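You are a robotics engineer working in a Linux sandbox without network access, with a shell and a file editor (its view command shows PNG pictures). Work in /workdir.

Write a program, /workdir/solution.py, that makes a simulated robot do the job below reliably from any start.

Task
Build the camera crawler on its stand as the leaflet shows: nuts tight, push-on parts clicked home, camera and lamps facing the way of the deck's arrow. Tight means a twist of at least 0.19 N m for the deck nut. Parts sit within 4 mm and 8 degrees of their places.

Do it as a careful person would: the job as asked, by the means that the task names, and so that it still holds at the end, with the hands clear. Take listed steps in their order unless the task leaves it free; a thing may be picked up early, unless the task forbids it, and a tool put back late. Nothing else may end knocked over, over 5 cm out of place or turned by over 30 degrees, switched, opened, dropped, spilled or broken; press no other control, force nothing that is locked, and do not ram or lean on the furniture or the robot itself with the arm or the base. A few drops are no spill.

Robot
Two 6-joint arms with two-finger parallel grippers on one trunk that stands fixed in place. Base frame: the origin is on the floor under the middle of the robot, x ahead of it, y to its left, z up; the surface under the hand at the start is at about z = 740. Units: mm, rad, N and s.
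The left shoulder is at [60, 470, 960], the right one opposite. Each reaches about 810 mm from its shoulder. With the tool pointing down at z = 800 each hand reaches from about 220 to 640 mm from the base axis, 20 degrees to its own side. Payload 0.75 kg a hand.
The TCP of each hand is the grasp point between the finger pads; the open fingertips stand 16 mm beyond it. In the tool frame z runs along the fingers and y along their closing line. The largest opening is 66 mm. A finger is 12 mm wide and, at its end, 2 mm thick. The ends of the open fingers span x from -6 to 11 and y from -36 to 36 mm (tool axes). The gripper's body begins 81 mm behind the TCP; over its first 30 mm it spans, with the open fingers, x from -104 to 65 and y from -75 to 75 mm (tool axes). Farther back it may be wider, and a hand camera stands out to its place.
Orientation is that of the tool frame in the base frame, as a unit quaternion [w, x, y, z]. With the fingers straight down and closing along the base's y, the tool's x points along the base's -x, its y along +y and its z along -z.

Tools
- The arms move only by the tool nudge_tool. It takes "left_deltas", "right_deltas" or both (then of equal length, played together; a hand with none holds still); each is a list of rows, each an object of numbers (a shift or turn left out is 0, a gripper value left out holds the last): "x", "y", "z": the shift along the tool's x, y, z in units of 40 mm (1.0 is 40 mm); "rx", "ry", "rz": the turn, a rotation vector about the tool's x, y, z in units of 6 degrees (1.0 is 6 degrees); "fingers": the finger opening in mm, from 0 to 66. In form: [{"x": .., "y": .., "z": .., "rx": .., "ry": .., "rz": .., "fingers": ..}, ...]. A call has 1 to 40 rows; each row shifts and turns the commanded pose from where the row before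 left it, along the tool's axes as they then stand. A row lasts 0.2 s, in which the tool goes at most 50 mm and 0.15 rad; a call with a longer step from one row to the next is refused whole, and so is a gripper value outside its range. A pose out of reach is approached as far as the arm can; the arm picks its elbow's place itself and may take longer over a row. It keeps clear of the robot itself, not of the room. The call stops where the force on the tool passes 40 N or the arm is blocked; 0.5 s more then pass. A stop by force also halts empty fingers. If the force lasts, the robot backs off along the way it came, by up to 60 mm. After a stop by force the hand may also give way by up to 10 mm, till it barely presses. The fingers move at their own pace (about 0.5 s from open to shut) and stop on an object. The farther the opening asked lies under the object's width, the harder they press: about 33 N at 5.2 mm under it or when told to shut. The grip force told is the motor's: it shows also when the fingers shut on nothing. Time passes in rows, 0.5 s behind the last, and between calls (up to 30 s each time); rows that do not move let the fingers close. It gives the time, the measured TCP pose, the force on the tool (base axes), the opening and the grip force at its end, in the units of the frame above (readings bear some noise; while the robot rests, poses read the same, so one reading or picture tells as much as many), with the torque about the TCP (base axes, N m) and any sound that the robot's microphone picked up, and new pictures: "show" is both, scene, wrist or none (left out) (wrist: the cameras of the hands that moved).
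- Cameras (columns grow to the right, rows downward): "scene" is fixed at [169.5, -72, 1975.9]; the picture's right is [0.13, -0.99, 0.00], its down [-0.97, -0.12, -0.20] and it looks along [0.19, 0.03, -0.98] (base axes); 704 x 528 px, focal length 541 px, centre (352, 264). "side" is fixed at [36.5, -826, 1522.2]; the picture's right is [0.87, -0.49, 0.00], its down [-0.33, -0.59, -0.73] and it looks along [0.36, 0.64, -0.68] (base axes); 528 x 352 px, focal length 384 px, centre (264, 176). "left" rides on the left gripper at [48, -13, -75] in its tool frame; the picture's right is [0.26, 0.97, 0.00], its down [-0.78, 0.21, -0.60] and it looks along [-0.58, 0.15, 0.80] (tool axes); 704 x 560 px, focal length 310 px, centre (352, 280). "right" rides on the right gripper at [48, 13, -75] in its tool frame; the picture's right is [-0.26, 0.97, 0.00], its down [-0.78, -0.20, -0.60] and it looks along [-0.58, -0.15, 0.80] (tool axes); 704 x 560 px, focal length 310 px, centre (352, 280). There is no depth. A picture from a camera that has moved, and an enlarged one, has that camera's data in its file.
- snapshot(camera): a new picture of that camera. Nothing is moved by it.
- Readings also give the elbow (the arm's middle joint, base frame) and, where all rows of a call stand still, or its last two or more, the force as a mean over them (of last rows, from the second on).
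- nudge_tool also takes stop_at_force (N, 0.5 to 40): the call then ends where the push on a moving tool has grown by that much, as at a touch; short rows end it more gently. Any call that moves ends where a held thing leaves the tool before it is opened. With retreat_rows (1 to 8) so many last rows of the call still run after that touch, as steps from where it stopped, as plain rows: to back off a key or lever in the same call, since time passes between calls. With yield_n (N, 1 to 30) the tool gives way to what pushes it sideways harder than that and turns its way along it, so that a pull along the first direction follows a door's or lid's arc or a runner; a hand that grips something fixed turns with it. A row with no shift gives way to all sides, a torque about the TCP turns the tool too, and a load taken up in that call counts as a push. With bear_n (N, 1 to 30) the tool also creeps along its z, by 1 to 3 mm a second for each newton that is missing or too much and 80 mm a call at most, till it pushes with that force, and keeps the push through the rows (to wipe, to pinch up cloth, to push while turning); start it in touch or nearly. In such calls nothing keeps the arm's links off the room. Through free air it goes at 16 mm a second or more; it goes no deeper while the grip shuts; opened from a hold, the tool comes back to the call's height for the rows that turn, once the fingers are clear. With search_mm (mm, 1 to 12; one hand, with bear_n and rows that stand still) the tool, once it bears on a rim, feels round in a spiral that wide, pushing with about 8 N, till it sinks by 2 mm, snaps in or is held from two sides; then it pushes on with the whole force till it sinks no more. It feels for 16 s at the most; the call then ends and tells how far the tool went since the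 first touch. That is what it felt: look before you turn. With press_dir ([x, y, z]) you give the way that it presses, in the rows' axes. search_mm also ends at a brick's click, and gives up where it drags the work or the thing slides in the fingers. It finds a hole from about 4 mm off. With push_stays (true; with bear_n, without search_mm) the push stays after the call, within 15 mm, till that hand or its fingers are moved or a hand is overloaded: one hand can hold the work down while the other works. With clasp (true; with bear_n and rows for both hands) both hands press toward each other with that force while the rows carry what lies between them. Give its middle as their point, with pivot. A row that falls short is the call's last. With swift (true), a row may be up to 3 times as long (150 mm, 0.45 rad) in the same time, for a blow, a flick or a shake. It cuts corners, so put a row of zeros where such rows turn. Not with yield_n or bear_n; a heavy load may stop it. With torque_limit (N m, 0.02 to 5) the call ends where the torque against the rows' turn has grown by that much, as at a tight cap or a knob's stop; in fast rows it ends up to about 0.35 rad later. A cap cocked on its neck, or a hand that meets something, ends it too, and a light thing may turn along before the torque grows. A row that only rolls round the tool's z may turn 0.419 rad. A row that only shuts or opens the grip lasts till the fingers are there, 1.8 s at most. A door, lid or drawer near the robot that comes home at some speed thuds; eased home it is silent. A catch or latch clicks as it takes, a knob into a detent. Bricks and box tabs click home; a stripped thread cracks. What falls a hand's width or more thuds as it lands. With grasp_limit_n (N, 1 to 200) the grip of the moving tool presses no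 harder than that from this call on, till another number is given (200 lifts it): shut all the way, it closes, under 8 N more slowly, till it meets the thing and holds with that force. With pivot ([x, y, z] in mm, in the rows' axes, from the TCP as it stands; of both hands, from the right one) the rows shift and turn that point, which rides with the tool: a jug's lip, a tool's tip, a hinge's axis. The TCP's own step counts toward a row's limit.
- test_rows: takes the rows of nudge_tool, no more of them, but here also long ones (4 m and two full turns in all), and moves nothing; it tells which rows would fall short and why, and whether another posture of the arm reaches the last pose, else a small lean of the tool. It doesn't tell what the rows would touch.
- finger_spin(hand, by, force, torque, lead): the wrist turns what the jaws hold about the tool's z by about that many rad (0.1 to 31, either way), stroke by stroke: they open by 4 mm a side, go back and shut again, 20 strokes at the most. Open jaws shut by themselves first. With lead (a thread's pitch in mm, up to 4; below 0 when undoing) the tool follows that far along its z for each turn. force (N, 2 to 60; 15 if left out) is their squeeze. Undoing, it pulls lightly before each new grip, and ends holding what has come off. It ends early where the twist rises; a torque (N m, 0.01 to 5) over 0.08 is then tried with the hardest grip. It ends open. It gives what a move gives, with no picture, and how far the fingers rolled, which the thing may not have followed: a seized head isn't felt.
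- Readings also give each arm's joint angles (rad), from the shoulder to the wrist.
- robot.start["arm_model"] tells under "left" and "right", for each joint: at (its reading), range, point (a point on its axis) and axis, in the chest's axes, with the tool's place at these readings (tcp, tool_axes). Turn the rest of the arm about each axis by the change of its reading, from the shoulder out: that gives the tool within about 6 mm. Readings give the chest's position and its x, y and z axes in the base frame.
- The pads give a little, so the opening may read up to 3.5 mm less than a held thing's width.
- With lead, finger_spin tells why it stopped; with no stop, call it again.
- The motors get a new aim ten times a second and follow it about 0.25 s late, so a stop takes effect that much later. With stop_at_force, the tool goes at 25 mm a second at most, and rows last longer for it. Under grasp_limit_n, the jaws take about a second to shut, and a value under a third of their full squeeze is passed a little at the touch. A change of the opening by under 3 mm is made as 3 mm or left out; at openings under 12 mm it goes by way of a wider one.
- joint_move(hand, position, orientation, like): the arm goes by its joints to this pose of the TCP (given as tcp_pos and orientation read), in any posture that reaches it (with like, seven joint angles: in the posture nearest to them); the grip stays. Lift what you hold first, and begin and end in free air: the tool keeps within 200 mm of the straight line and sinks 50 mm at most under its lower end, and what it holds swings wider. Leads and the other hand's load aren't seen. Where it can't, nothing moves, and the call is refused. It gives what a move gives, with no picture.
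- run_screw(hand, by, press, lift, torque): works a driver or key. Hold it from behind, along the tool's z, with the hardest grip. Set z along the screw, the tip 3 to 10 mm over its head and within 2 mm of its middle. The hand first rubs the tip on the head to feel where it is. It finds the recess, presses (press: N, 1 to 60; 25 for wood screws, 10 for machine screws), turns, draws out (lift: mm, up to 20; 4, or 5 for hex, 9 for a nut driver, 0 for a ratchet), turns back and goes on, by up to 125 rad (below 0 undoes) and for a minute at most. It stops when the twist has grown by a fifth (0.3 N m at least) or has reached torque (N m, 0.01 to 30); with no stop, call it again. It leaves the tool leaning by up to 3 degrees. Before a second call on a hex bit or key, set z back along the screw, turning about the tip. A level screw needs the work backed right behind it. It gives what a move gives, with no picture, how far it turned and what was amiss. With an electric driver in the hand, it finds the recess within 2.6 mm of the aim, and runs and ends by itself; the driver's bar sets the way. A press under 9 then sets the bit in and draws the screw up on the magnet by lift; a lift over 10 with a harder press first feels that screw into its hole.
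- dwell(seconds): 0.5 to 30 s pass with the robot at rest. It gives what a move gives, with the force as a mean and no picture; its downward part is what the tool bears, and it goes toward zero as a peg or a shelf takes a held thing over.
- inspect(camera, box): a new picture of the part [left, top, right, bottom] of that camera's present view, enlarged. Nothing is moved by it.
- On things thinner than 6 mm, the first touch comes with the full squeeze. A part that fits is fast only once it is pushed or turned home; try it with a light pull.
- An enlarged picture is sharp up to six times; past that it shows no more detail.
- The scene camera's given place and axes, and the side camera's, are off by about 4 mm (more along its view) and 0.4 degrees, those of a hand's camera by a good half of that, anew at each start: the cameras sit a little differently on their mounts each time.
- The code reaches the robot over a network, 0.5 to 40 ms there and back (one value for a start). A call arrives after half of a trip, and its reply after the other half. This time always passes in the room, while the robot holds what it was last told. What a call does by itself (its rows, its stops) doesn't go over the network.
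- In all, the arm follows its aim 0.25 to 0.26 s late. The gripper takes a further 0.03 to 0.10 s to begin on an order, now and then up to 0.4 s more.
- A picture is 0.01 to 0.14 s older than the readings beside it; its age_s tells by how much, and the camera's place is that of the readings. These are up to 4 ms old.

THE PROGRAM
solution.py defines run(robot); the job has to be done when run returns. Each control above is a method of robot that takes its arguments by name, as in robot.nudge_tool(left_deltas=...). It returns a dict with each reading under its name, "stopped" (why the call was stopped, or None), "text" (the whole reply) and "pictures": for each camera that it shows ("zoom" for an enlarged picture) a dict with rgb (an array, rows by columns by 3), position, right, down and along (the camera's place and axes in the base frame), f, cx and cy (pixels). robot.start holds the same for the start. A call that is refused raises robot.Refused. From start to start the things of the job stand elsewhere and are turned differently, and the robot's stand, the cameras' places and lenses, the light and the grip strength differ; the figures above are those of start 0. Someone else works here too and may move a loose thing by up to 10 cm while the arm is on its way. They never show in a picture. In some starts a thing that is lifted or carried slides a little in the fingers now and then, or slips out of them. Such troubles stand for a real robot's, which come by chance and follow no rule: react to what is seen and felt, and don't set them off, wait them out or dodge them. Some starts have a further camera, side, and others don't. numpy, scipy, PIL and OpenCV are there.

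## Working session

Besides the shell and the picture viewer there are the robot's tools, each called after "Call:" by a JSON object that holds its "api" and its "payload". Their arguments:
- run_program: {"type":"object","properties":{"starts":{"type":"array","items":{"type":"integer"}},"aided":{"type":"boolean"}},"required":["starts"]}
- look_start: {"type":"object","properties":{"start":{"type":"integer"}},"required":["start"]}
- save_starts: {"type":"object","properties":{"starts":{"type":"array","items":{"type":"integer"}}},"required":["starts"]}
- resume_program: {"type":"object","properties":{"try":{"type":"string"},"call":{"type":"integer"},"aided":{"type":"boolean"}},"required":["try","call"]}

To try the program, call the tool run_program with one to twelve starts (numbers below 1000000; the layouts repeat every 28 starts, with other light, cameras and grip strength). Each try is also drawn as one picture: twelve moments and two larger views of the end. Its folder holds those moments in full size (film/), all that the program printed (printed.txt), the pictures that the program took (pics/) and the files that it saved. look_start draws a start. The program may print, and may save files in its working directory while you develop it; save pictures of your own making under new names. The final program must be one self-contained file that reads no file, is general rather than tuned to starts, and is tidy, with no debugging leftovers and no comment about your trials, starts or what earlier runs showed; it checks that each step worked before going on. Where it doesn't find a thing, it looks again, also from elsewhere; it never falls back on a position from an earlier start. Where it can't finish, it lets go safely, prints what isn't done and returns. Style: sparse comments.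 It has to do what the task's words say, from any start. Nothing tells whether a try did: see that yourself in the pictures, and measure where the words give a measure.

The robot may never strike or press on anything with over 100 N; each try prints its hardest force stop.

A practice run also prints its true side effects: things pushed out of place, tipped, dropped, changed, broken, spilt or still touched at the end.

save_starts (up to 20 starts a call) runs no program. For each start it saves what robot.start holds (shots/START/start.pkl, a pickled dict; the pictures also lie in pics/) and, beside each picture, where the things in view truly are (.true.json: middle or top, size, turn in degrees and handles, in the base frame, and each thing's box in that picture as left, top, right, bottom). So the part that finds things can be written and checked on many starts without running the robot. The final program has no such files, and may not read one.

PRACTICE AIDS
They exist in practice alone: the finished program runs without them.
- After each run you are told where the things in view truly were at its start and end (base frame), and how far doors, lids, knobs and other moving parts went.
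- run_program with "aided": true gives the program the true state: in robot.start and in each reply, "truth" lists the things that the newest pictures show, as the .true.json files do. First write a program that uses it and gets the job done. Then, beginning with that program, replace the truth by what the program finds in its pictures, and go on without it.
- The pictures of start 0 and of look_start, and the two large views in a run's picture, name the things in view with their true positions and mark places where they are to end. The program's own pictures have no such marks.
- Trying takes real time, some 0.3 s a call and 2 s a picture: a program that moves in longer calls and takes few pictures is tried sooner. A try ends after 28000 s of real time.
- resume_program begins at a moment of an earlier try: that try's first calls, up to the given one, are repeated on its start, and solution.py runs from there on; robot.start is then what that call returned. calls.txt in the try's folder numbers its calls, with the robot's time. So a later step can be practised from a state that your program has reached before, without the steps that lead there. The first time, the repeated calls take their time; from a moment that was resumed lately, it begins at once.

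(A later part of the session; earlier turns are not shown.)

```bash
cd /workdir/dev; cat p5_arm.py; cat dev.py
```

```text
# ---------------------------------------------------------------- the arms

FRICTION = np.array([4.5, 13.5, 6.0, 3.0, 1.8, 5.0]) / 1000
STIFFNESS = np.array([75, 265, 200, 55, 100, 12]) * 1000.0
SLIP = np.array([1.6, 2.7, 3.0, 1.2, 1.8, 1.6]) / 1000
JOINT_SETS = np.array(list(itertools.product((0, 1), repeat=6)))
WIDEST = 66.0
BLADES = Shape([hull([(x, side * (33 + y), z) for xs, ys, z in (((-1.4, 8.8), (0, 0.8), 16.5), ((-20.4, 18.7), (5.3, 26), -36))
                      for x in xs for y in ys], BLACK) for side in BOTH], 1.0)
BLADES.edges = BLADES.edges[BLADES.edges[:, 2] > -25]


class Trouble(Exception):
    """A step did not go as planned."""


class Missing(Trouble):
    """A thing was looked for everywhere, in vain."""


@lru_cache
def finger_shape(opening):
    """What the fingers hide from their camera."""
    solids, y = [], opening / 2
    for s in BOTH:
        levels = (((-2.4, 9.8), (-0.5, 1.8), 17.5), ((-27, 23), (6, 29), -52))
        solids += [hull([(x, s * (y + t), z) for xs, ts, z in levels for x in xs for t in ts], FINGER),
                   rod((22, s * (y + 5), -48), (22, s * (y + 24), -48), 10.5, FINGER),
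                   box((-24, 24), (s * (y + 6), s * (y + 28)), (-82, -52), FINGER)]
    return Shape(solids, 50)


def zoom_box(view, points):
    """The smallest box of the picture's own shape that holds the points, as far as the picture does."""
    uv = np.clip(view.pixels(points), 0, view.size)
    half = view.size * np.clip((np.ptp(uv, axis=0) / view.size).max(), 1 / 6, 1) / 2
    middle = np.clip((uv.min(0) + uv.max(0)) / 2, half, view.size - half)
    return [float(x) for x in np.r_[middle - half, middle + half]]


class Arm:
    """Moves one arm in true joint angles, which are the readings plus offsets; base is how far it stands off its place."""

    def __init__(self, robot, side):
        self.robot, self.side = robot, side
        self.lens = View.of(robot.start["pictures"][side])
        self.offsets, self.base, self.drift, self.gains = np.zeros(6), np.eye(4), np.zeros(3), np.ones(3)
        self.load = self.hold = self.pick = self.plainness = self.snapped = None
        self.read(robot.start)
        self.mount = self.told_mount = frame((47.63, -12.65 * SIDES[side], -75), self.pose[:3, :3].T @ self.lens.T[:3, :3])
        self.drift = (self.lens.T @ inv(self.mount))[:3, 3] - self.pose[:3, 3]
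        self.read(robot.start)
        self.aim = self.joints.copy()
        self.way, self.bias, self.sag = np.zeros((3, 6))
        self.opening, self.adrift = WIDEST, False

    def read(self, reply):
        w, x, y, z = reply[self.side + "_orientation"]
        told = frame(reply[self.side + "_tcp_pos"] + self.drift, Rotation.from_quat([x, y, z, w]).as_matrix())
        joints = inverse(self.side, told)
        if np.isnan(joints).any():
            joints = np.delete(reply[self.side + "_joint angles"], 2) * np.where([1, 0, 0, 1, 0, 1], -SIDES[self.side], 1)
        self.joints, self.width, self.reply = joints, reply[self.side + "_grip_width"], reply
        self.force = np.array(reply[self.side + "_ft_force"])  #D
        self.snapped = self.snapped or "snap" in reply["text"].partition("heard:")[2].partition("\n")[0]

    @property
    def q(self):
        return self.joints + self.offsets

    @property
    def pose(self):
        return self.forward(self.q)

    @property
    def holding(self):
        return self.width > self.load.kind.widths[self.pick.grip] - 6

    def forward(self, q):
        return self.base @ forward(self.side, q)

    def inverse(self, T):
        return inverse(self.side, inv(self.base) @ T)

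    def solve(self, T):
        """Joint angles for the pose, or for one a little nearer where it needs the arm's full stretch."""
        inward = unit(shoulder(self.side) - apply(T, -HAND * EZ))
        for mm in range(25):
            q = self.inverse(frame(mm * inward) @ T)
            if q[2] - self.offsets[2] - ELBOW_BEND > 0.16:
                if abs(q[5] - self.q[5]) > 5 and abs(q[5]) > 3:
                    q[5] -= 2 * np.pi * np.sign(q[5])
                return q
        raise Trouble("a pose is out of reach")

    def rows_to(self, aim):
        aim = np.clip(aim, LOWEST, HIGHEST)
        for n in itertools.count(max(1, int(np.abs(aim - self.aim).max() / 0.14))):
            poses = [forward(self.side, q) for q in np.linspace(self.aim, aim, n + 1)]
            steps = np.array([gap(a, b) for a, b in zip(poses, poses[1:])])
            if np.linalg.norm(steps[:, :3], axis=1).max() < 42 and np.linalg.norm(steps[:, 3:], axis=1).max() < 0.14:
                self.aim = aim
                return [row_between(a, b) for a, b in zip(poses, poses[1:])]

    def send(self, rows, **options):
        while rows:
            self.read(self.robot.nudge_tool(**{self.side + "_deltas": rows[:40]}, **options))
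            trace("nudge", self, len(rows), options)  #D
            rows = rows[40:]
            if self.reply["stopped"] or "out of reach" in self.reply["text"] or "search_mm" in options:
                self.aim, self.bias, self.adrift = self.joints + self.sag, self.sag, True
                if not options:
                    raise Trouble(f"the {self.side} arm was stopped: {self.reply['stopped'] or 'out of reach'}")
                break

    def give(self, force, tip):
        """How far the joints give when the tip, a point in the tool's frame, pushes with that force."""
        return jacobian(self.side, self.q).T @ np.r_[force, np.cross(self.pose[:3, :3] @ tip, force)] / STIFFNESS

    def push(self, force, tip):
        ahead = self.give(-force * EZ, tip)
        self.send(self.rows_to(self.joints + self.bias + ahead + np.clip(ahead, -FRICTION, FRICTION)) + [{}] * 4)

    def press(self, most, tip, lowest):
        """Push down ever harder, till something snaps, the force is the most allowed or the tip has sunk to that height."""
        force, level = 5, apply(self.pose, tip)[2]
        for _ in range(16):
            self.push(force, tip)
            before, level = level, apply(self.pose, tip)[2]
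            trace("say", "push", force, level - lowest, self.force, self.width)  #D
            if self.snapped or level < lowest or (force == most and before - level < 1):
                break
            force = min(force + 4 * (before - level < 1.5), most)
        self.follow([self.q], free=False)

    def feel(self, force, search):
        """Feel round for a way down."""
        self.send([{}] * 5, bear_n=force, search_mm=search, press_dir=(-forward(self.side, self.aim)[2, :3]).tolist())

    def roll(self, by, **options):
        """Turn only the last joint; gives the twist against it."""
        self.send(self.rows_to(self.aim + by * np.eye(6)[5]) + [{}] * 3, **options)
        return -float(self.reply[self.side + "_wrist_torque"] @ self.pose[:3, 2])

    def anchor(self):
        """In free air, make the robot's commanded pose the one that is reckoned with here."""
        if self.adrift:
            aim, like = self.joints + self.sag, self.reply[self.side + "_joint angles"]
            T = forward(self.side, aim)
            x, y, z, w = Rotation.from_matrix(T[:3, :3]).as_quat().tolist()
            before = self.pose  #D
            self.read(self.robot.joint_move(hand=self.side, position=(T[:3, 3] - self.drift).tolist(),
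                                            orientation=[w, x, y, z], like=list(like)))
            trace("say", "anchor", mmdeg(gap(before, self.pose)), (self.sag * 1e3).round())  #D
            self.aim, self.bias, self.adrift = aim, self.sag, False

    def follow(self, path, free=True, opening=None):
        """Go through these joint angles, aiming ahead of each joint's friction; then ease off."""
        rows, last = [], self.q
        for q in path:
            way = np.sign(q - last) * (np.abs(q - last) > 1e-4)
            self.way = np.where(way != 0, way, self.way)
            rows += self.rows_to(q - self.offsets + self.bias + way * FRICTION)
            last = q
        rows += [{}, {}] + self.rows_to(q - self.offsets + self.bias)
        if opening is not None and opening != self.opening:
            self.opening = rows[0]["fingers"] = float(opening)
        self.send(rows)
        if free:
            self.bias = self.bias + 0.5 * (q - self.q)

    def line(self, T, **options):
        """Go straight to the pose."""
        start = self.pose
        step = gap(start, T)
        n = 1 + int(max(norm(step[:3]) / 25, norm(step[3:]) / 0.1))
        self.follow([self.solve(moved(start, step * (i + 1) / n)) for i in range(n)], **options)

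    def miss(self, T):
        step = gap(self.pose, T)
        return max(norm(step[:3]), 60 * norm(step[3:]))

    def trim(self, T, tip=PAD, upward=0.3):
        """Make a small move toward the pose with only those joints that are worth moving; tells whether any were.
        What counts is the place of the tip, a point in the tool's frame, and its height only by that share."""
        lever = np.eye(6)
        lever[:3, 3:] = -skew(self.pose[:3, :3] @ tip)
        weights = np.array([[1], [1], [upward], [50], [50], [50]]) * lever
        J, miss = weights @ jacobian(self.side, self.q), weights @ gap(self.pose, T)
        steps = np.linalg.pinv(J * JOINT_SETS[:, None], 1e-6) @ miss * JOINT_SETS
        slips = np.linalg.norm(J, axis=0) * SLIP * JOINT_SETS * np.where(steps * self.way > 0, 0.5, 1)
        step = steps[np.argmin(((steps @ J.T - miss) ** 2 + slips ** 2).sum(1))]
        if step.any():
            self.follow([self.q + step / 2, self.q + step])
        return bool(step.any())

    def reach(self, T, within=0.7, tries=4, tip=PAD, upward=0.3):
        """Go straight to the pose and correct what is left."""
        if self.miss(T) > 6:
            self.line(T)
        for _ in range(tries):
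            off = (apply(T, tip) - apply(self.pose, tip)) * (1, 1, upward)
            trace("reach", off, gap(self.pose, T))  #D
            if max(norm(off), 40 * norm(gap(self.pose, T)[3:])) < within or not self.trim(T, tip, upward):
                break

    def grip(self, opening):
        self.opening = float(opening)
        self.send([{"fingers": self.opening}])

    def camera(self, joints=None):
        return self.forward((self.joints if joints is None else joints) + self.offsets) @ self.mount

    def picture(self, points=None):
        """A view from the hand, enlarged round the points, and the joint readings that go with it."""
        if points is None:
            picture = self.robot.snapshot(camera=self.side)["pictures"][self.side]
        else:
            whole = View(self.lens.rgb, self.lens.f, *self.lens.centre, self.camera())
            picture = self.robot.inspect(camera=self.side, box=zoom_box(whole, points))["pictures"]["zoom"]
        view = View.of(picture, self.gains)
        joints = inverse(self.side, view.T @ inv(self.told_mount))
        view.joints = self.joints if np.isnan(joints).any() else joints
        view.T = self.camera(view.joints)
        view.hand = view.T @ inv(self.mount)
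        view.hidden = [(finger_shape(round(self.width)), view.hand)]
        return view

    def find_fingers(self, views):
        """Set the camera's mount by the open fingers in its views."""
        views = [View(v.rgb, v.f, *v.centre, self.told_mount) for v in views]
        prior = spread(2, 0.25)
        starts = [seek(v, BLADES, np.eye(4), prior, (), 5, depths=(-2.5, 0, 2.5)) for v in views[:3]]
        found = fit(views, BLADES, np.eye(4), prior, spans=(4, 2), start=max(starts, key=lambda f: f.score).T)
        trace("fingers", self.side, found.score, gap(np.eye(4), found.T))  #D
        if found.score > 0.3:
            self.mount = inv(found.T) @ self.told_mount


Sighting = namedtuple("Sighting", "arm view thing seen info")


def sighting(arm, view, thing, found, prior):
    """What a fit tells of the thing's pose before the camera, apart from the prior and with the slop of the arm."""
    back = np.kron(np.eye(2), view.T[:3, :3].T)
    doubt = np.linalg.inv(found.info - 0.9 * prior) + np.linalg.inv(spread(*((0.5, 0.15) if arm else (1.0, 0.5))))
    return Sighting(arm, view, thing, inv(view.T) @ found.T, np.linalg.cholesky(np.linalg.inv(back @ doubt @ back.T)).T)


def calibrate(arms, sightings, flat):
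    """Solve for each arm's joint offsets, camera mount and base, the scene camera's error and the poses of the things seen."""
    things = list(dict.fromkeys(s.thing for s in sightings))
    sizes = np.array([[0.03] * 6, [0.3] * 3 + [0.3 * DEG] * 3, [5, 5, 1.2, 0.007, 0.007, 0.001]] * 2 + [[4, 4, 7, 0.007, 0.007, 0.007]] +
                     [[20, 20, 0.2, 0.001, 0.001, 0.2] if t in flat else [20, 20, 10, 0.2, 0.2, 0.2] for t in things])
    pivots = {arm: frame(shoulder(arm.side)) for arm in arms}

    def unpack(x):
        x = x.reshape(-1, 6) * sizes
        models = {arm: (offsets, moved(shift(z=10), mount) @ shift(z=-10) @ arm.mount, moved(pivots[arm], base) @ inv(pivots[arm]))
                  for arm, (offsets, mount, base) in zip(arms, np.split(x[:6], 2))}
        return models, moved(np.eye(4), x[6]), {t: moved(t.T, step) for t, step in zip(things, x[7:])}

    def misses(x):
        models, scene, poses = unpack(x)
        eyes = {}
        for s in sightings:
            if s.view not in eyes:
                offsets, mount, base = models.get(s.arm, [None] * 3)
                eyes[s.view] = inv(base @ forward(s.arm.side, s.view.joints + offsets) @ mount if s.arm else s.view.T @ scene)
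        now = np.array([eyes[s.view] @ poses[s.thing] for s in sightings])
        turns = Rotation.from_matrix(now[:, :3, :3] @ seen[:, :3, :3].transpose(0, 2, 1)).as_rotvec()
        return np.r_[np.einsum("nij,nj->ni", infos, np.c_[(now - seen)[:, :3, 3], turns]).ravel(), x]

    seen, infos = np.array([s.seen for s in sightings]), np.array([s.info for s in sightings])
    result = least_squares(misses, np.zeros(sizes.size), loss="soft_l1", f_scale=1.5, max_nfev=25, ftol=1e-4)
    models, scene, poses = unpack(result.x)
    trace("calibrate", np.abs(result.fun[:6 * len(sightings)]).reshape(-1, 6).max(1), (result.x.reshape(-1, 6) * sizes)[:7] * 1e3)  #D
    for arm in arms:
        arm.offsets, arm.mount, arm.base = models[arm]
    for thing in things:
        thing.T = poses[thing]
    return scene


# ---------------------------------------------------------------- dev harness
import pickle, time, traceback, os, json
np.set_printoptions(precision=2, suppress=True, linewidth=220)
class Counted:
    def __init__(s, robot, n=0): s.truth = None; s.r, s.n, s.start, s.Refused, s.clock = robot, n, robot.start, robot.Refused, 0
    def __getattr__(s, name):
        def call(**kw):
            s.n += 1; r = getattr(s.r, name)(**kw); s.clock = r.get("clock", s.clock); s.truth = r.get("truth") or s.truth
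            odd = [l for l in r["text"].split("\n") if l and not l.startswith(("left_", "right_", "chest", "clock", "stops so far", "picture", "Picture", "truth")) and "joints allow" not in l]
            if odd and name not in ("inspect", "snapshot"): say("TEXT", name, " | ".join(odd).replace("(the readings are from after the stop)", "").replace("; the commanded pose is now the measured one", " CMD=MEAS")[:600])
            return r
        return call
R = None; LOG = open("log.txt", "w", buffering=1); T0 = time.time(); FITS = open("fits.pkl", "wb")
def say(*a): print(f"[{R.n}]", *[f"{x:.2f}" if isinstance(x, (float, np.floating)) else x for x in a], file=LOG)
def mmdeg(g): return np.r_[g[:3], g[3:] / DEG].round(1)
class Pk(pickle.Pickler):
    def persistent_id(s, o):
        if o is R: return ("robot", 0)
        if isinstance(o, Kind): return ("kind", KINDS.index(o))
        if isinstance(o, Shape): return ("shape", [k.shape for k in KINDS].index(o)) if any(k.shape is o for k in KINDS) else ("finger", round(2 * np.abs(o.lo[0][1] + 0.5)) if False else round(2 * (-o.hi[0][1] + 0.5)))
        if isinstance(o, type) and o.__name__ in ("Thing", "Seat", "Arm", "Job", "View", "Fit", "Option"): return ("cls", o.__name__)
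class Un(pickle.Unpickler):
    def persistent_load(s, p):
        a, b = p
        return R if a == "robot" else KINDS[b] if a == "kind" else KINDS[b].shape if a == "shape" else finger_shape(b) if a == "finger" else globals()[b]
def trace(what, *a):
    if what == "nudge":
        arm = a[0]; say("  nudge", arm.side[0], a[1], a[2] or "", arm.pose[:3, 3].round(1), "F", arm.force, "w", arm.width, "bias", (arm.bias * 1e3).round(0)) if VERBOSE else None
    elif what == "fit":
        tag, view, thing, found = a[:4]
        say("fit", tag, thing.kind.name, found.score, round(found.count), mmdeg(a[4] if len(a) > 4 else gap(thing.T, found.T)), "at", found.T[:3, 3].round(1), thing.votes.round(1) if len(thing.votes) > 1 else "")
        Pk(FITS).dump(dict(n=R.n, tag=tag, kind=thing.kind, before=thing.T, found=found, T=view.T, f=view.f, centre=view.centre, others=JOB.around(view, thing if thing is not JOB.station else JOB.stand),
                           jpg=cv2.imencode(".jpg", view.rgb if view.rgb.shape[1] < 800 else view.rgb[:8, :8], [1, 95])[1])); FITS.flush()
    elif what == "checkpoint":
        for t in a[0].loose + a[0].seats: t.relief = None
        with open(f"ck{R.n}.pkl", "wb") as f: Pk(f).dump(a[0])
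        say("CHECKPOINT", sum(s.filled for s in a[0].seats), f"clock {R.clock:.1f} real {time.time() - T0:.0f} cpu {time.process_time():.0f}")
    elif what == "survey": say("survey", [(t.kind.name[:4], t.middle.round().tolist()) for t in a[1].loose])
    elif what == "reach": say("  reach", a[0], mmdeg(a[1])) if VERBOSE else None
    elif what == "lower": say("  lower", a[0], mmdeg(a[1]), a[2])
    elif what == "drag": say("  drag", mmdeg(a[0]), *a[1:])
    elif what == "pinch": say("pinch", a[0], a[1], mmdeg(a[2]))
    elif what == "hover": a[0].hover = a[1:3]; trace("checkpoint", a[0])
    elif what == "truth":
        if "truth" in R.start:
            t = R.snapshot(camera="scene").get("truth", [])
            t = t["things"] if isinstance(t, dict) else t
            say("truth", [(x["name"].split()[-1], *x["centre"][:2], x["yaw"], x["tilt"], x["foot_top_z"]) for x in t if "centre" in x and (norm(np.array(x["centre"])[:2] - a[0].middle[:2]) < 12 and x["name"] in NAME and NAME[x["name"]] is a[0].kind or "chassis" in x["name"] or "stand" in x["name"])], "model", a[0].middle.round(1), round(heading(a[0].T)))
    elif what == "relative":
        if R.truth:
            t = R.truth["things"] if isinstance(R.truth, dict) else R.truth
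            near = lambda thing: min([np.array(x["centre"]) - thing.middle for x in t if NAME.get(x["name"]) is thing.kind], key=norm, default=None)
            e1, e2 = near(a[0]), near(a[1].base)
            if e1 is not None and e2 is not None: say("RELERR", a[0].kind.name, (e1 - e2).round(1), "tool", ((e1 - e2) @ next(x for x in JOB.arms if x.load).pose[:3, :3]).round(1), "base", e2.round(1))
    elif what == "trouble": say("TROUBLE", a[0], "@", [x.name for x in traceback.extract_tb(a[0].__traceback__)][1:], "" if isinstance(a[0], Trouble) else traceback.format_exc())
    elif what == "station": say("station", a[0][:2, 3], heading(a[0]), a[1], a[2])
    else: say(what, *a)
NAME={'work stand':STAND,'crawler chassis':CHASSIS,'crawler deck':DECK,'drive wheel unit':WHEEL,'battery pack':BATTERY,'crawler bumper':BUMPER,'radio receiver':RECEIVER,'mast camera':CAMERA,'deck nut':NUT,'roll bar':BAR}
VERBOSE = False; RESUME = None; EXPERIMENT = None
def run(robot):
    global R, JOB
    global RESUME
    if RESUME and not RESUME[1]:
        cks = [(abs(float(l.split("clock ")[1].split()[0]) - robot.start["clock"]), int(l[1:l.index("]")])) for l in open(f"/workdir/runs/{RESUME[0]}/log.txt") if "CHECKPOINT" in l]
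        RESUME = RESUME[0], min(cks)[1]
    R = Counted(robot, RESUME[1] if RESUME else 0)
    try:
        JOB = Un(open(f"/workdir/runs/{RESUME[0]}/ck{RESUME[1]}.pkl", "rb")).load() if RESUME else Job(R)
        if RESUME and RESUME[0] < '035':
            JOB.calibrated = JOB.laid_out = True; JOB.ghosts = []; JOB.shunned = Bench(JOB.arms).shunned
        if RESUME and RESUME[0] < '036':
            JOB.tows = 0
            for a in JOB.arms: a.sag = np.array([0, -0.022, -0.012, 0, 0, 0]) if a.adrift else a.bias
            for t in JOB.loose + JOB.seats:
                if t.kind is LAMP: t.votes = np.array([t.votes[0], 0, t.votes[1], 0])
        for a in JOB.arms: a.base = getattr(a, 'base', np.eye(4))
        (EXPERIMENT or Job.build)(JOB)
    except Exception:
        say(traceback.format_exc()); print(traceback.format_exc()[-300:])
    if not EXPERIMENT: JOB.stand_down()
    import resource
    print("rss", resource.getrusage(0).ru_maxrss // 1024, "done", sum(s.done for s in JOB.seats), "calls", R.n, f"real {time.time() - T0:.0f} cpu {time.process_time():.0f}", "filled", sum(s.filled for s in JOB.seats))
```

```bash
cd /workdir/dev; cat p6_find.py
```

```text
# ---------------------------------------------------------------- finding things

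AREA_LO, AREA_HI = np.array([190, -720]), np.array([900, 940])
TRUNK_FRONT, TRUNK_TOP = 174, 900
HUE = np.array([0.1, 0.17, 0.15, 0.09, 0.05, 0.13, 0.055, 0.05, 0.09, 0.04, 0.07])
LIGHT = np.array([(70, 190), (35, 140), (45, 200), (50, 170), (45, 135), (60, 185), (75, 195), (32, 105), (8, 66),
                  (178, 255), (60, 255)])


def relief(shape, T):
    """The corner cell and the heights of the shape's top on a 1 mm grid."""
    corners = apply(T, shape.corners.reshape(-1, 3))
    lo, hi = np.floor(corners.min(0)[:2]).astype(int), np.ceil(corners.max(0)[:2]).astype(int) + 1
    heights = np.full(hi - lo, TABLE, np.float32)
    for s, box_corners in zip(shape.solids, corners.reshape(-1, 8, 3)):
        a, b = np.floor(box_corners.min(0)[:2]).astype(int), np.ceil(box_corners.max(0)[:2]).astype(int) + 1
        x, y = np.mgrid[a[0]:b[0], a[1]:b[1]]
        eye, down = apply(inv(T), np.stack([x, y, np.full(x.shape, 2000)], -1)), -T[2, :3]
        slope = s.planes[:, :3] @ down + 1e-9
        t = -(eye @ s.planes[:, :3].T + s.planes[:, 3]) / slope
        enter, leave = t[..., slope < 0].max(-1, initial=0), t[..., slope > 0].min(-1, initial=1e6)
        if s.axis:
            w = unit(s.axis[1] - s.axis[0])
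            o, e = np.cross(eye - s.axis[0], w), np.cross(down, w) + 1e-6
            disc = (o @ e) ** 2 - e @ e * ((o * o).sum(-1) - s.radius ** 2)
            root = np.sqrt(np.maximum(disc, 0))
            enter, leave = np.maximum(enter, (-o @ e - root) / (e @ e)), np.minimum(leave, (root - o @ e) / (e @ e))
        patch = heights[a[0] - lo[0]:b[0] - lo[0], a[1] - lo[1]:b[1] - lo[1]]
        np.maximum(patch, np.where(enter < leave, 2000 - enter, 0), out=patch)
    return lo, heights


class Terrain:
    """The heights of things on the table, on a 1 mm grid."""

    def __init__(self, things):
        self.heights = np.full(AREA_HI - AREA_LO, TABLE, np.float32)
        self.wider = {0: self.heights}
        for thing in things:
            if thing.relief is None or not np.allclose(thing.relief[0], thing.T, atol=2e-3):
                thing.relief = thing.T, *relief(thing.shape, thing.T)
            corner, heights = thing.relief[1] - AREA_LO, thing.relief[2]
            a, b = np.maximum(corner, 0), np.minimum(corner + heights.shape, self.heights.shape)
            if (b > a).all():
                patch, (i, j), (k, m) = self.heights[a[0]:b[0], a[1]:b[1]], a - corner, b - corner
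                np.maximum(patch, heights[i:k, j:m], out=patch)

    def under(self, points, margin=0):
        if margin not in self.wider:
            disc = cv2.getStructuringElement(cv2.MORPH_ELLIPSE, (2 * margin + 1,) * 2)
            self.wider[margin] = cv2.dilate(self.heights, disc)
        return lookup(self.wider[margin], points)

    def room(self, points, margin=0):
        """How high the lowest of the points stands over what lies within the margin of it, be that the robot's trunk."""
        return (points[..., 2] - np.where(points[..., 0] < TRUNK_FRONT + margin / 2, TRUNK_TOP, self.under(points, margin))).min(-1)


def lookup(grid, points):
    cell = np.clip((points[..., :2] - AREA_LO + 0.5).astype(int), 0, np.array(grid.shape) - 1)
    return grid[cell[..., 0], cell[..., 1]]


def slid(kind, T, eye, rise):
    """The pose moved along the line of sight from eye till it has risen so far."""
    sight = apply(T, kind.shape.middle) - eye
    return frame(sight * rise / min(sight[2], -0.4 * norm(sight))) @ T


def restings(kind, T, terrain, eye, degrees):
    """The resting pose next to T, on the line of sight from eye, on each level of the ground there."""
    up = min((rest[2, :3] @ S[:3, :3].T for rest in kind.rests for S in kind.twins), key=lambda u: -u @ T[2, :3])
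    if angle(up, T[2, :3]) > degrees:
        return []
    middle = apply(T, kind.shape.middle)
    T = frame(middle, align(T[:3, :3] @ up, EZ)) @ frame(-middle) @ T
    points = apply(T, kind.shape.skin)
    low = points[:, 2].min()
    levels, counts = np.unique(terrain.under(points[points[:, 2] < low + 1]).round(), return_counts=True)
    return [slid(kind, T, eye, level - low) for level in levels[np.argsort(-counts)[:2]] if abs(level - low) < 14]


def settled(kind, T, terrain, eye):
    """The resting pose next to T where the thing lies on level ground, else T."""
    for rest in restings(kind, T, terrain, eye, 14):
        points = apply(rest, kind.shape.skin)
        if np.ptp(terrain.under(points[points[:, 2] < points[:, 2].min() + 1], 2)) < 1 and terrain.room(points) > -0.5:
            return rest
    return T


def fit_lying(view, kind, T, terrain, others, mm):
    """Fit a thing that lies about, and most likely lies level."""
    def search(T, prior, mm):
        return seek(view, kind.shape, T, prior, others, mm, (0, -12, 12) if mm > 8 else (0,))

    eye, found = view.T[:3, 3], search(T, spread((mm, mm, 5), 8), mm)
    points = apply(found.T, kind.shape.skin)
    sunk = np.percentile(terrain.under(points) - points[:, 2], 97)
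    rests = [(S, 3) for S in restings(kind, found.T, terrain, eye, 25)]
    rests += [(S, mm) for S in restings(kind, T, terrain, eye, 14) if found.score < 0.55 or kind is NUT]
    level = max((search(S, spread((mm, mm, 0.5), (0.5, 0.5, 5)), mm) for S, mm in rests), key=lambda f: f.score, default=None)
    if level and level.score > (0.7 if sunk > 2.5 else 0.9) * found.score:
        return level
    return found._replace(T=slid(kind, found.T, eye, np.clip(sunk, 0, 3)))


def paint_odds(rgb):
    """For each pixel, the log odds of each paint against the bare ground, and how much it looks like the table."""
    rgb = rgb.astype(np.float32)
    hue, light = tint(rgb), np.log(rgb.mean(-1) + 1)

    def like(centre, width, lo, hi, glare=0.0):
        centre = centre * np.clip(hue @ centre / (centre @ centre), 1 - glare, 1)[..., None]
        off = ((hue - centre) ** 2).sum(-1) / width ** 2 + (light - np.clip(light, np.log(lo), np.log(hi))) ** 2 / 0.01
        return (1 + off / 6) ** -4

    table = like(tint(TABLE_GREY), 0.035, 112, 176)
    likes = [like(TINTS[p], HUE[p], *LIGHT[p], 0.35 * (p <= GREEN)) for p in range(len(HUE))]
    ground = table + likes[WOOD] + 0.25 * like(tint(TABLE_GREY), 0.04, 80, 120)
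    odds = [np.log((a + 0.04) / ((table if p == WOOD else ground) + 0.04)) for p, a in enumerate(likes)]
    odds[METAL] = np.maximum(odds[METAL], 0.2)
    return np.clip(np.dstack(odds), -2, 2.5).astype(np.float32), table


def marked(view, kind, T, others=()):
    """From -1 to 1: whether the kind's mark shows where this pose puts it; 0 where the view can't tell."""
    if kind not in MARKS:
        return 0.0
    normal, inside, beside, _ = MARKS[kind]
    facing = unit(apply(inv(T), view.T[:3, 3]) - inside.mean(0)) @ normal
    colours = []
    for points in (inside, beside):
        c = apply(inv(view.T) @ T, points + normal)
        seen = view.shows(apply(T, points), 2) & (cast([(kind.shape, T), *others], view.T, c / c[:, 2:])[0] > c[:, 2] - 2)
        if facing < 0.12 or seen.mean() < 0.3:
            return 0.0
        colours.append(view.sample(view.pixels(apply(T, points[seen]))).mean(0) + 15)
    contrast = np.log(colours[0][0] / colours[1][0]) * (1 if kind in (BATTERY, RECEIVER) else -1)
    if kind is LAMP:
        contrast = 1.5 * (0.38 - tint(colours[0])[1])
    return float(np.clip(contrast / 0.16 - 1, -1, 1) * min(1, facing / 0.35))


def lookalikes(kind, T):
    return [T] + [T @ S for S in (MARKS[kind].lookalikes if kind in MARKS else ())]


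class Thing:
    """Something on the table; votes gather the evidence for each of its lookalike poses."""

    on_stand = None

    def __init__(self, kind, T):
        self.kind, self.shape, self.T, self.relief = kind, kind.shape, T, None
        self.votes = np.zeros(len(lookalikes(kind, T)))

    @property
    def middle(self):
        return apply(self.T, self.shape.middle)

    @property
    def sure(self):
        return self.votes[0] > self.votes[1:].max(initial=-9) + 0.75

    def vote(self, view, others=(), terrain=None):
        """Weigh the lookalike poses by the view and take the likeliest; given the terrain, the thing lies on it."""
        def laid(T):
            return fit_lying(view, self.kind, settled(self.kind, T, terrain, view.T[:3, 3]), terrain, others, 4)

        poses = lookalikes(self.kind, self.T)
        if len(poses) > 1:
            evidence = np.zeros(len(poses))
            if terrain and self.kind is LAMP:
                poses, scores, _, _ = zip(*map(laid, poses))
                evidence = 5 * (np.array(scores) - max(scores))
            evidence += [marked(view, self.kind, T, others) for T in poses]
            self.votes += min(1.0, 0.4 / view.grain(self.middle)) * evidence
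            best = int(self.votes.argmax())
            self.T, self.votes = poses[best], np.roll(self.votes, -best)
            if terrain and best:
                self.T = laid(self.T).T


Find = namedtuple("Find", "merit T")


class Finder:
    """Finds things in a white-balanced view, given those that are known already and points where there are none."""

    def __init__(self, view, known, ghosts=()):
        self.view, self.known = view, []
        self.small = view.shrunk(1.8 / view.grain(view.on_level(view.size / 2, TABLE)))
        self.odds, table = paint_odds(self.small.rgb)
        v, u = np.indices(table.shape) + 0.5
        ground = self.small.on_level(np.dstack([u, v]), TABLE)[..., :2]
        self.within_reach = np.min([np.linalg.norm(ground - shoulder(side)[:2], axis=2) for side in SIDES], 0) < 770
        self.bare = ((table > 0.12) & ((ground > AREA_LO) & (ground < AREA_HI)).all(-1)).astype(np.uint8)
        labels, stats = cv2.connectedComponentsWithStats(cv2.morphologyEx(self.bare, cv2.MORPH_OPEN, np.ones((5, 5))))[1:3]
        large = (stats[:, 4] > 0.15 * stats[1:, 4].max(initial=1))[labels] & (labels > 0)
        self.top = np.zeros_like(self.bare)
        if large.any():
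            cv2.fillConvexPoly(self.top, cv2.convexHull(cv2.findNonZero(large.astype(np.uint8))), 1)
        self.open = (cv2.dilate(self.top, np.ones((25, 25))) > 0) & (self.small.render(view.hidden) == ANY)
        for point in ghosts:
            self.open &= np.linalg.norm(np.dstack([u, v]) - self.small.pixels(point), axis=2) > 14
        self.rims = cv2.erode(self.top, np.ones((5, 5))) == 0
        self.odds[self.rims] *= np.where(np.arange(len(HUE)) < WOOD, 0.5, 0).astype(np.float32)
        blue = cv2.morphologyEx((self.odds[..., BLUE] > np.where(self.rims, 0.8, 1.6)).astype(np.uint8), cv2.MORPH_CLOSE, np.ones((7, 7)))
        for contour in cv2.findContours(blue, cv2.RETR_EXTERNAL, cv2.CHAIN_APPROX_SIMPLE)[0]:
            if cv2.contourArea(contour) * 1.8 ** 2 > 6500:
                cloth = cv2.fillConvexPoly(0 * blue, cv2.convexHull(contour), 1)
                self.open[cv2.dilate(cloth, np.ones((7, 7))) > 0] = self.top[cv2.dilate(cloth, np.ones((61, 61))) > 0] = 0
        for thing in known:
            self.accept(thing)

    def ground(self):
        """Where the bare table and what stands on it are, on the terrain's grid."""
        x, y = np.mgrid[AREA_LO[0]:AREA_HI[0], AREA_LO[1]:AREA_HI[1]]
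        uv = self.small.pixels(np.dstack([x, y, np.full(x.shape, TABLE)])).astype(np.float32)
        return cv2.remap(self.top, uv, None, cv2.INTER_NEAREST)

    def accept(self, thing):
        self.known.append(thing)
        covered = (self.small.render([(thing.shape, thing.T)]) != ANY).astype(np.uint8)
        if thing.kind in (RACK, BOARD):
            self.odds[covered > 0, WOOD] = 0
            line = outline(self.small, thing.shape, thing.T)
            u, v = self.small.pixels(apply(thing.T, line.points)).astype(int).T
            covered[:] = 0
            covered[v, u] = 1
        else:
            self.open &= cv2.dilate(covered, np.ones((21, 21) if thing.kind is LEAFLET else (3, 3))) == 0
        self.rims |= cv2.dilate(covered, np.ones((5, 5))) > 0

    def reopen(self):
        """Search also where the known things don't look as they should."""
        paints = self.small.render([(t.shape, t.T) for t in self.known if t.kind not in FIXTURES] + self.view.hidden)
        odd = (paints < METAL) & (np.take_along_axis(self.odds, np.minimum(paints, METAL)[..., None], 2)[..., 0] < 0)
        odd = cv2.dilate(cv2.morphologyEx(odd.astype(np.uint8), cv2.MORPH_OPEN, np.ones((4, 4))), np.ones((9, 9))) > 0
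        self.open, self.rims = self.open | odd, self.rims & ~odd

    def peaks(self, signal, size, most):
        signal = cv2.GaussianBlur(signal * self.open, (0, 0), size)
        found, first = [], signal.max()
        while len(found) < most and signal.max() > 0.25 * first:
            found.append(cv2.minMaxLoc(signal)[3])
            cv2.circle(signal, found[-1], max(int(3.2 * size), 8), 0, -1)
        return np.array(found).reshape(-1, 2) + 0.5

    def seeds(self, kind, most):
        """The likeliest pixels for that kind, by its key paint."""
        size = {WHEEL: 7, CAMERA: 5, BAR: 3, ANTENNA: 3}.get(kind, kind.shape.reach / 6)
        return self.peaks(np.maximum(self.odds[..., kind.key], 0), size, most)

    def nut_seeds(self, most):
        """The likeliest pixels for a nut's hole, a dark spot in a grey disc, and for a nut on its side, by mere contrast."""
        rgb = cv2.GaussianBlur(self.small.rgb.astype(np.float32), (0, 0), 0.7)
        light = np.log(rgb.mean(2) + 10)
        disc = light - 2 * np.linalg.norm(tint(rgb), axis=2)
        ring = np.min([np.roll(disc, step, (0, 1)) for step in ((0, 4), (0, -4), (4, 0), (-4, 0), *grid((-3, 3), (-3, 3)))], 0)
        return (self.peaks(np.maximum(ring - light, 0) * self.within_reach, 0.6, most),
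                self.peaks(np.abs(light - cv2.GaussianBlur(light, (0, 0), 3)) * ~self.rims * self.within_reach, 3.6, most + 3))

    def support(self, kind, T):
        """From 0 to 1: how well the paints are where this pose puts them."""
        paints = self.small.render([(kind.shape, T)])
        v, u = np.nonzero(paints != ANY)
        return float((self.odds[v, u, paints[v, u]] * self.open[v, u]).sum()) * self.small.grain(T[:3, 3]) ** 2

    def guesses(self, kind, seed):
        """Poses near the seed, best first, from matching the kind's silhouettes in paint."""
        reach, middle = kind.shape.reach, self.small.on_level(seed, TABLE + 15)
        k = max(1, round(min(reach / 16, 9) / self.small.grain(middle)))
        r = int(1.15 * reach / self.small.grain(middle) / k) + 1
        paints = np.unique(kind.shape.paint)
        corner = seed.astype(int) - 2 * r * k
        v, u = (np.clip(corner[i] + np.arange(4 * r * k), 0, self.small.size[i] - 1) for i in (1, 0))
        window = self.odds[np.ix_(v, u, paints)] * self.open[np.ix_(v, u)][..., None]
        window = window.reshape(4 * r, k, 4 * r, k, -1).mean((1, 3))
        lens = View(np.zeros((2 * r, 2 * r, 3)), self.small.f / k, *((self.small.centre - corner) / k - r), self.small.T)
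        yaws = range(-24, 25, 6) if kind in FIXTURES else range(0, 360, 15)
        found = []
        for n, rest in enumerate(kind.rests):
            ground = self.small.on_level(seed, TABLE + 4 + apply(rest, kind.shape.middle)[2]) * (1, 1, 0) + (0, 0, TABLE + 4)
            tried = []
            for yaw in yaws:
                T = frame(ground) @ turn(EZ, yaw) @ rest
                if tried and (np.abs((T @ kind.twins)[:, None, :3, :3] - tried).max((2, 3)) < 0.02).any():
                    continue
                tried.append(T[:3, :3])
                mask = (lens.render([(kind.shape, T)])[..., None] == paints).astype(np.float32)
                _, best, _, at = cv2.minMaxLoc(cv2.matchTemplate(window, mask, cv2.TM_CCORR))
                c = apply(T, kind.shape.middle)
                found.append(Find(best * (1 - 0.01 * n), frame(lens.on_level(lens.pixels(c) + at - r, c[2]) - c) @ T))
        return sorted(found, key=lambda f: -f.merit)

    def lay(self, kind, T, terrain):
        """The pose slid along the line of sight till it lies on the terrain."""
        for _ in range(2):
            points = apply(T, kind.shape.skin)
            sunk = np.sort(terrain.under(points) - points[:, 2])[-4] if kind not in FIXTURES else TABLE - T[2, 3]
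            T = slid(kind, T, self.view.T[:3, 3], sunk)
        return T

    def refine(self, kind, T, mm):
        others = [(t.shape, t.T) for t in self.known if t.kind not in FIXTURES and norm(t.middle - T[:3, 3]) < 250]
        flat = kind in (*FIXTURES, STAND)
        prior = spread((15, 15, 0.1), (0.05, 0.05, 8)) if flat else spread((10, 10, 2), 3 if kind is NUT else 9)
        return seek(self.view.shrunk(kind.shape.reach / 150 / self.view.grain(T[:3, 3])), kind.shape, T, prior, others + self.view.hidden, mm,
                    (-5, 0, 5) if kind in (STAND, CHASSIS, DECK) else (0,))

    def shortlist(self, kind, count, thorough):
        """Rough poses that are worth fitting."""
        if kind is NUT:
            holes, spots = ([frame(self.small.on_level(seed, TABLE + z) - (0, 0, z)) for seed in seeds]
                            for z, seeds in zip((25, 15), self.nut_seeds(count + 2)))
            return ([T @ way for T in holes + spots * thorough for way in kind.rests[::2]]
                    + [T @ S @ kind.rests[1] for T in spots * thorough for S in spins(20)])
        seeds = self.seeds(kind, count + (kind is RACK if kind in FIXTURES else 3 + 3 * thorough))
        if kind is RACK:
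            seeds = sorted(seeds, key=lambda seed: self.small.on_level(seed, TABLE)[1])[:1]
        pools = [self.guesses(kind, seed) for seed in seeds]
        poses = []
        for pool in pools:
            picked = []
            for merit, T in pool:
                if merit < max(0.75 * pool[0].merit, 0.35 * max(p[0].merit for p in pools)) or len(picked) > len(kind.rests):
                    break
                if all(norm(gap(kind.twin_near(T, S), S) * (1, 1, 1, 50, 50, 50)) > 20 for S in picked):
                    picked.append(T)
            poses += picked
        return poses

    def take(self, kind, count, poses, mm, lenient=False):
        """Fit the poses and accept up to count of them."""
        pool, things = [], []
        for T in poses:
            F = self.refine(kind, T, mm)
            least = (0.12 if kind in FIXTURES else 0.6 if kind is NUT else 0.3) * (1 if not lenient else 0.85 if kind is NUT else 0.7)
            if F.score > least and F.count > 35 * (kind is NUT):
                merit = (F.score - 0.8 * least) * F.count * (1 if kind is NUT else self.support(kind, F.T))
                pool += [Find(merit * (1 + 0.45 * marked(self.view, kind, S)), S) for S in lookalikes(kind, F.T)]
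        for merit, T in sorted(pool, key=lambda f: -f.merit):
            thing = Thing(kind, T)
            uv = self.small.pixels(apply(T, kind.shape.skin)).clip(0, self.small.size - 1).astype(int)
            if len(things) < count and merit > 0.3 * max(f.merit for f in pool) > 0 and (kind in FIXTURES or self.open[uv[:, 1], uv[:, 0]].mean() > 0.5):
                things.append(thing)
                self.accept(thing)
        return things

    def find(self, kind, count):
        """Up to count new things of that kind."""
        fixtures = [t for t in self.known if t.kind in FIXTURES]
        places = [t.T @ T for t in fixtures if t.kind is RACK for T in RACK_PLACES.get(kind, ())]
        places = [T for T in places if all(t.kind is not kind or norm(t.T[:3, 3] - T[:3, 3]) > 15 for t in self.known)]
        things = self.take(kind, count, places, 5)
        terrain = Terrain([t for t in self.known if t.kind in (*FIXTURES, STAND) or t.on_stand is not None])
        for thorough in (False, False, True):
            if len(things) < count:
                poses = [self.lay(kind, T, terrain) for T in self.shortlist(kind, count - len(things), thorough)]
                things += self.take(kind, count - len(things), poses, 10 + kind.shape.reach / 15, thorough)
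        for thing in things if kind not in FIXTURES else ():
            thing.T = settled(kind, thing.T, terrain, self.view.T[:3, 3])
        return things
```

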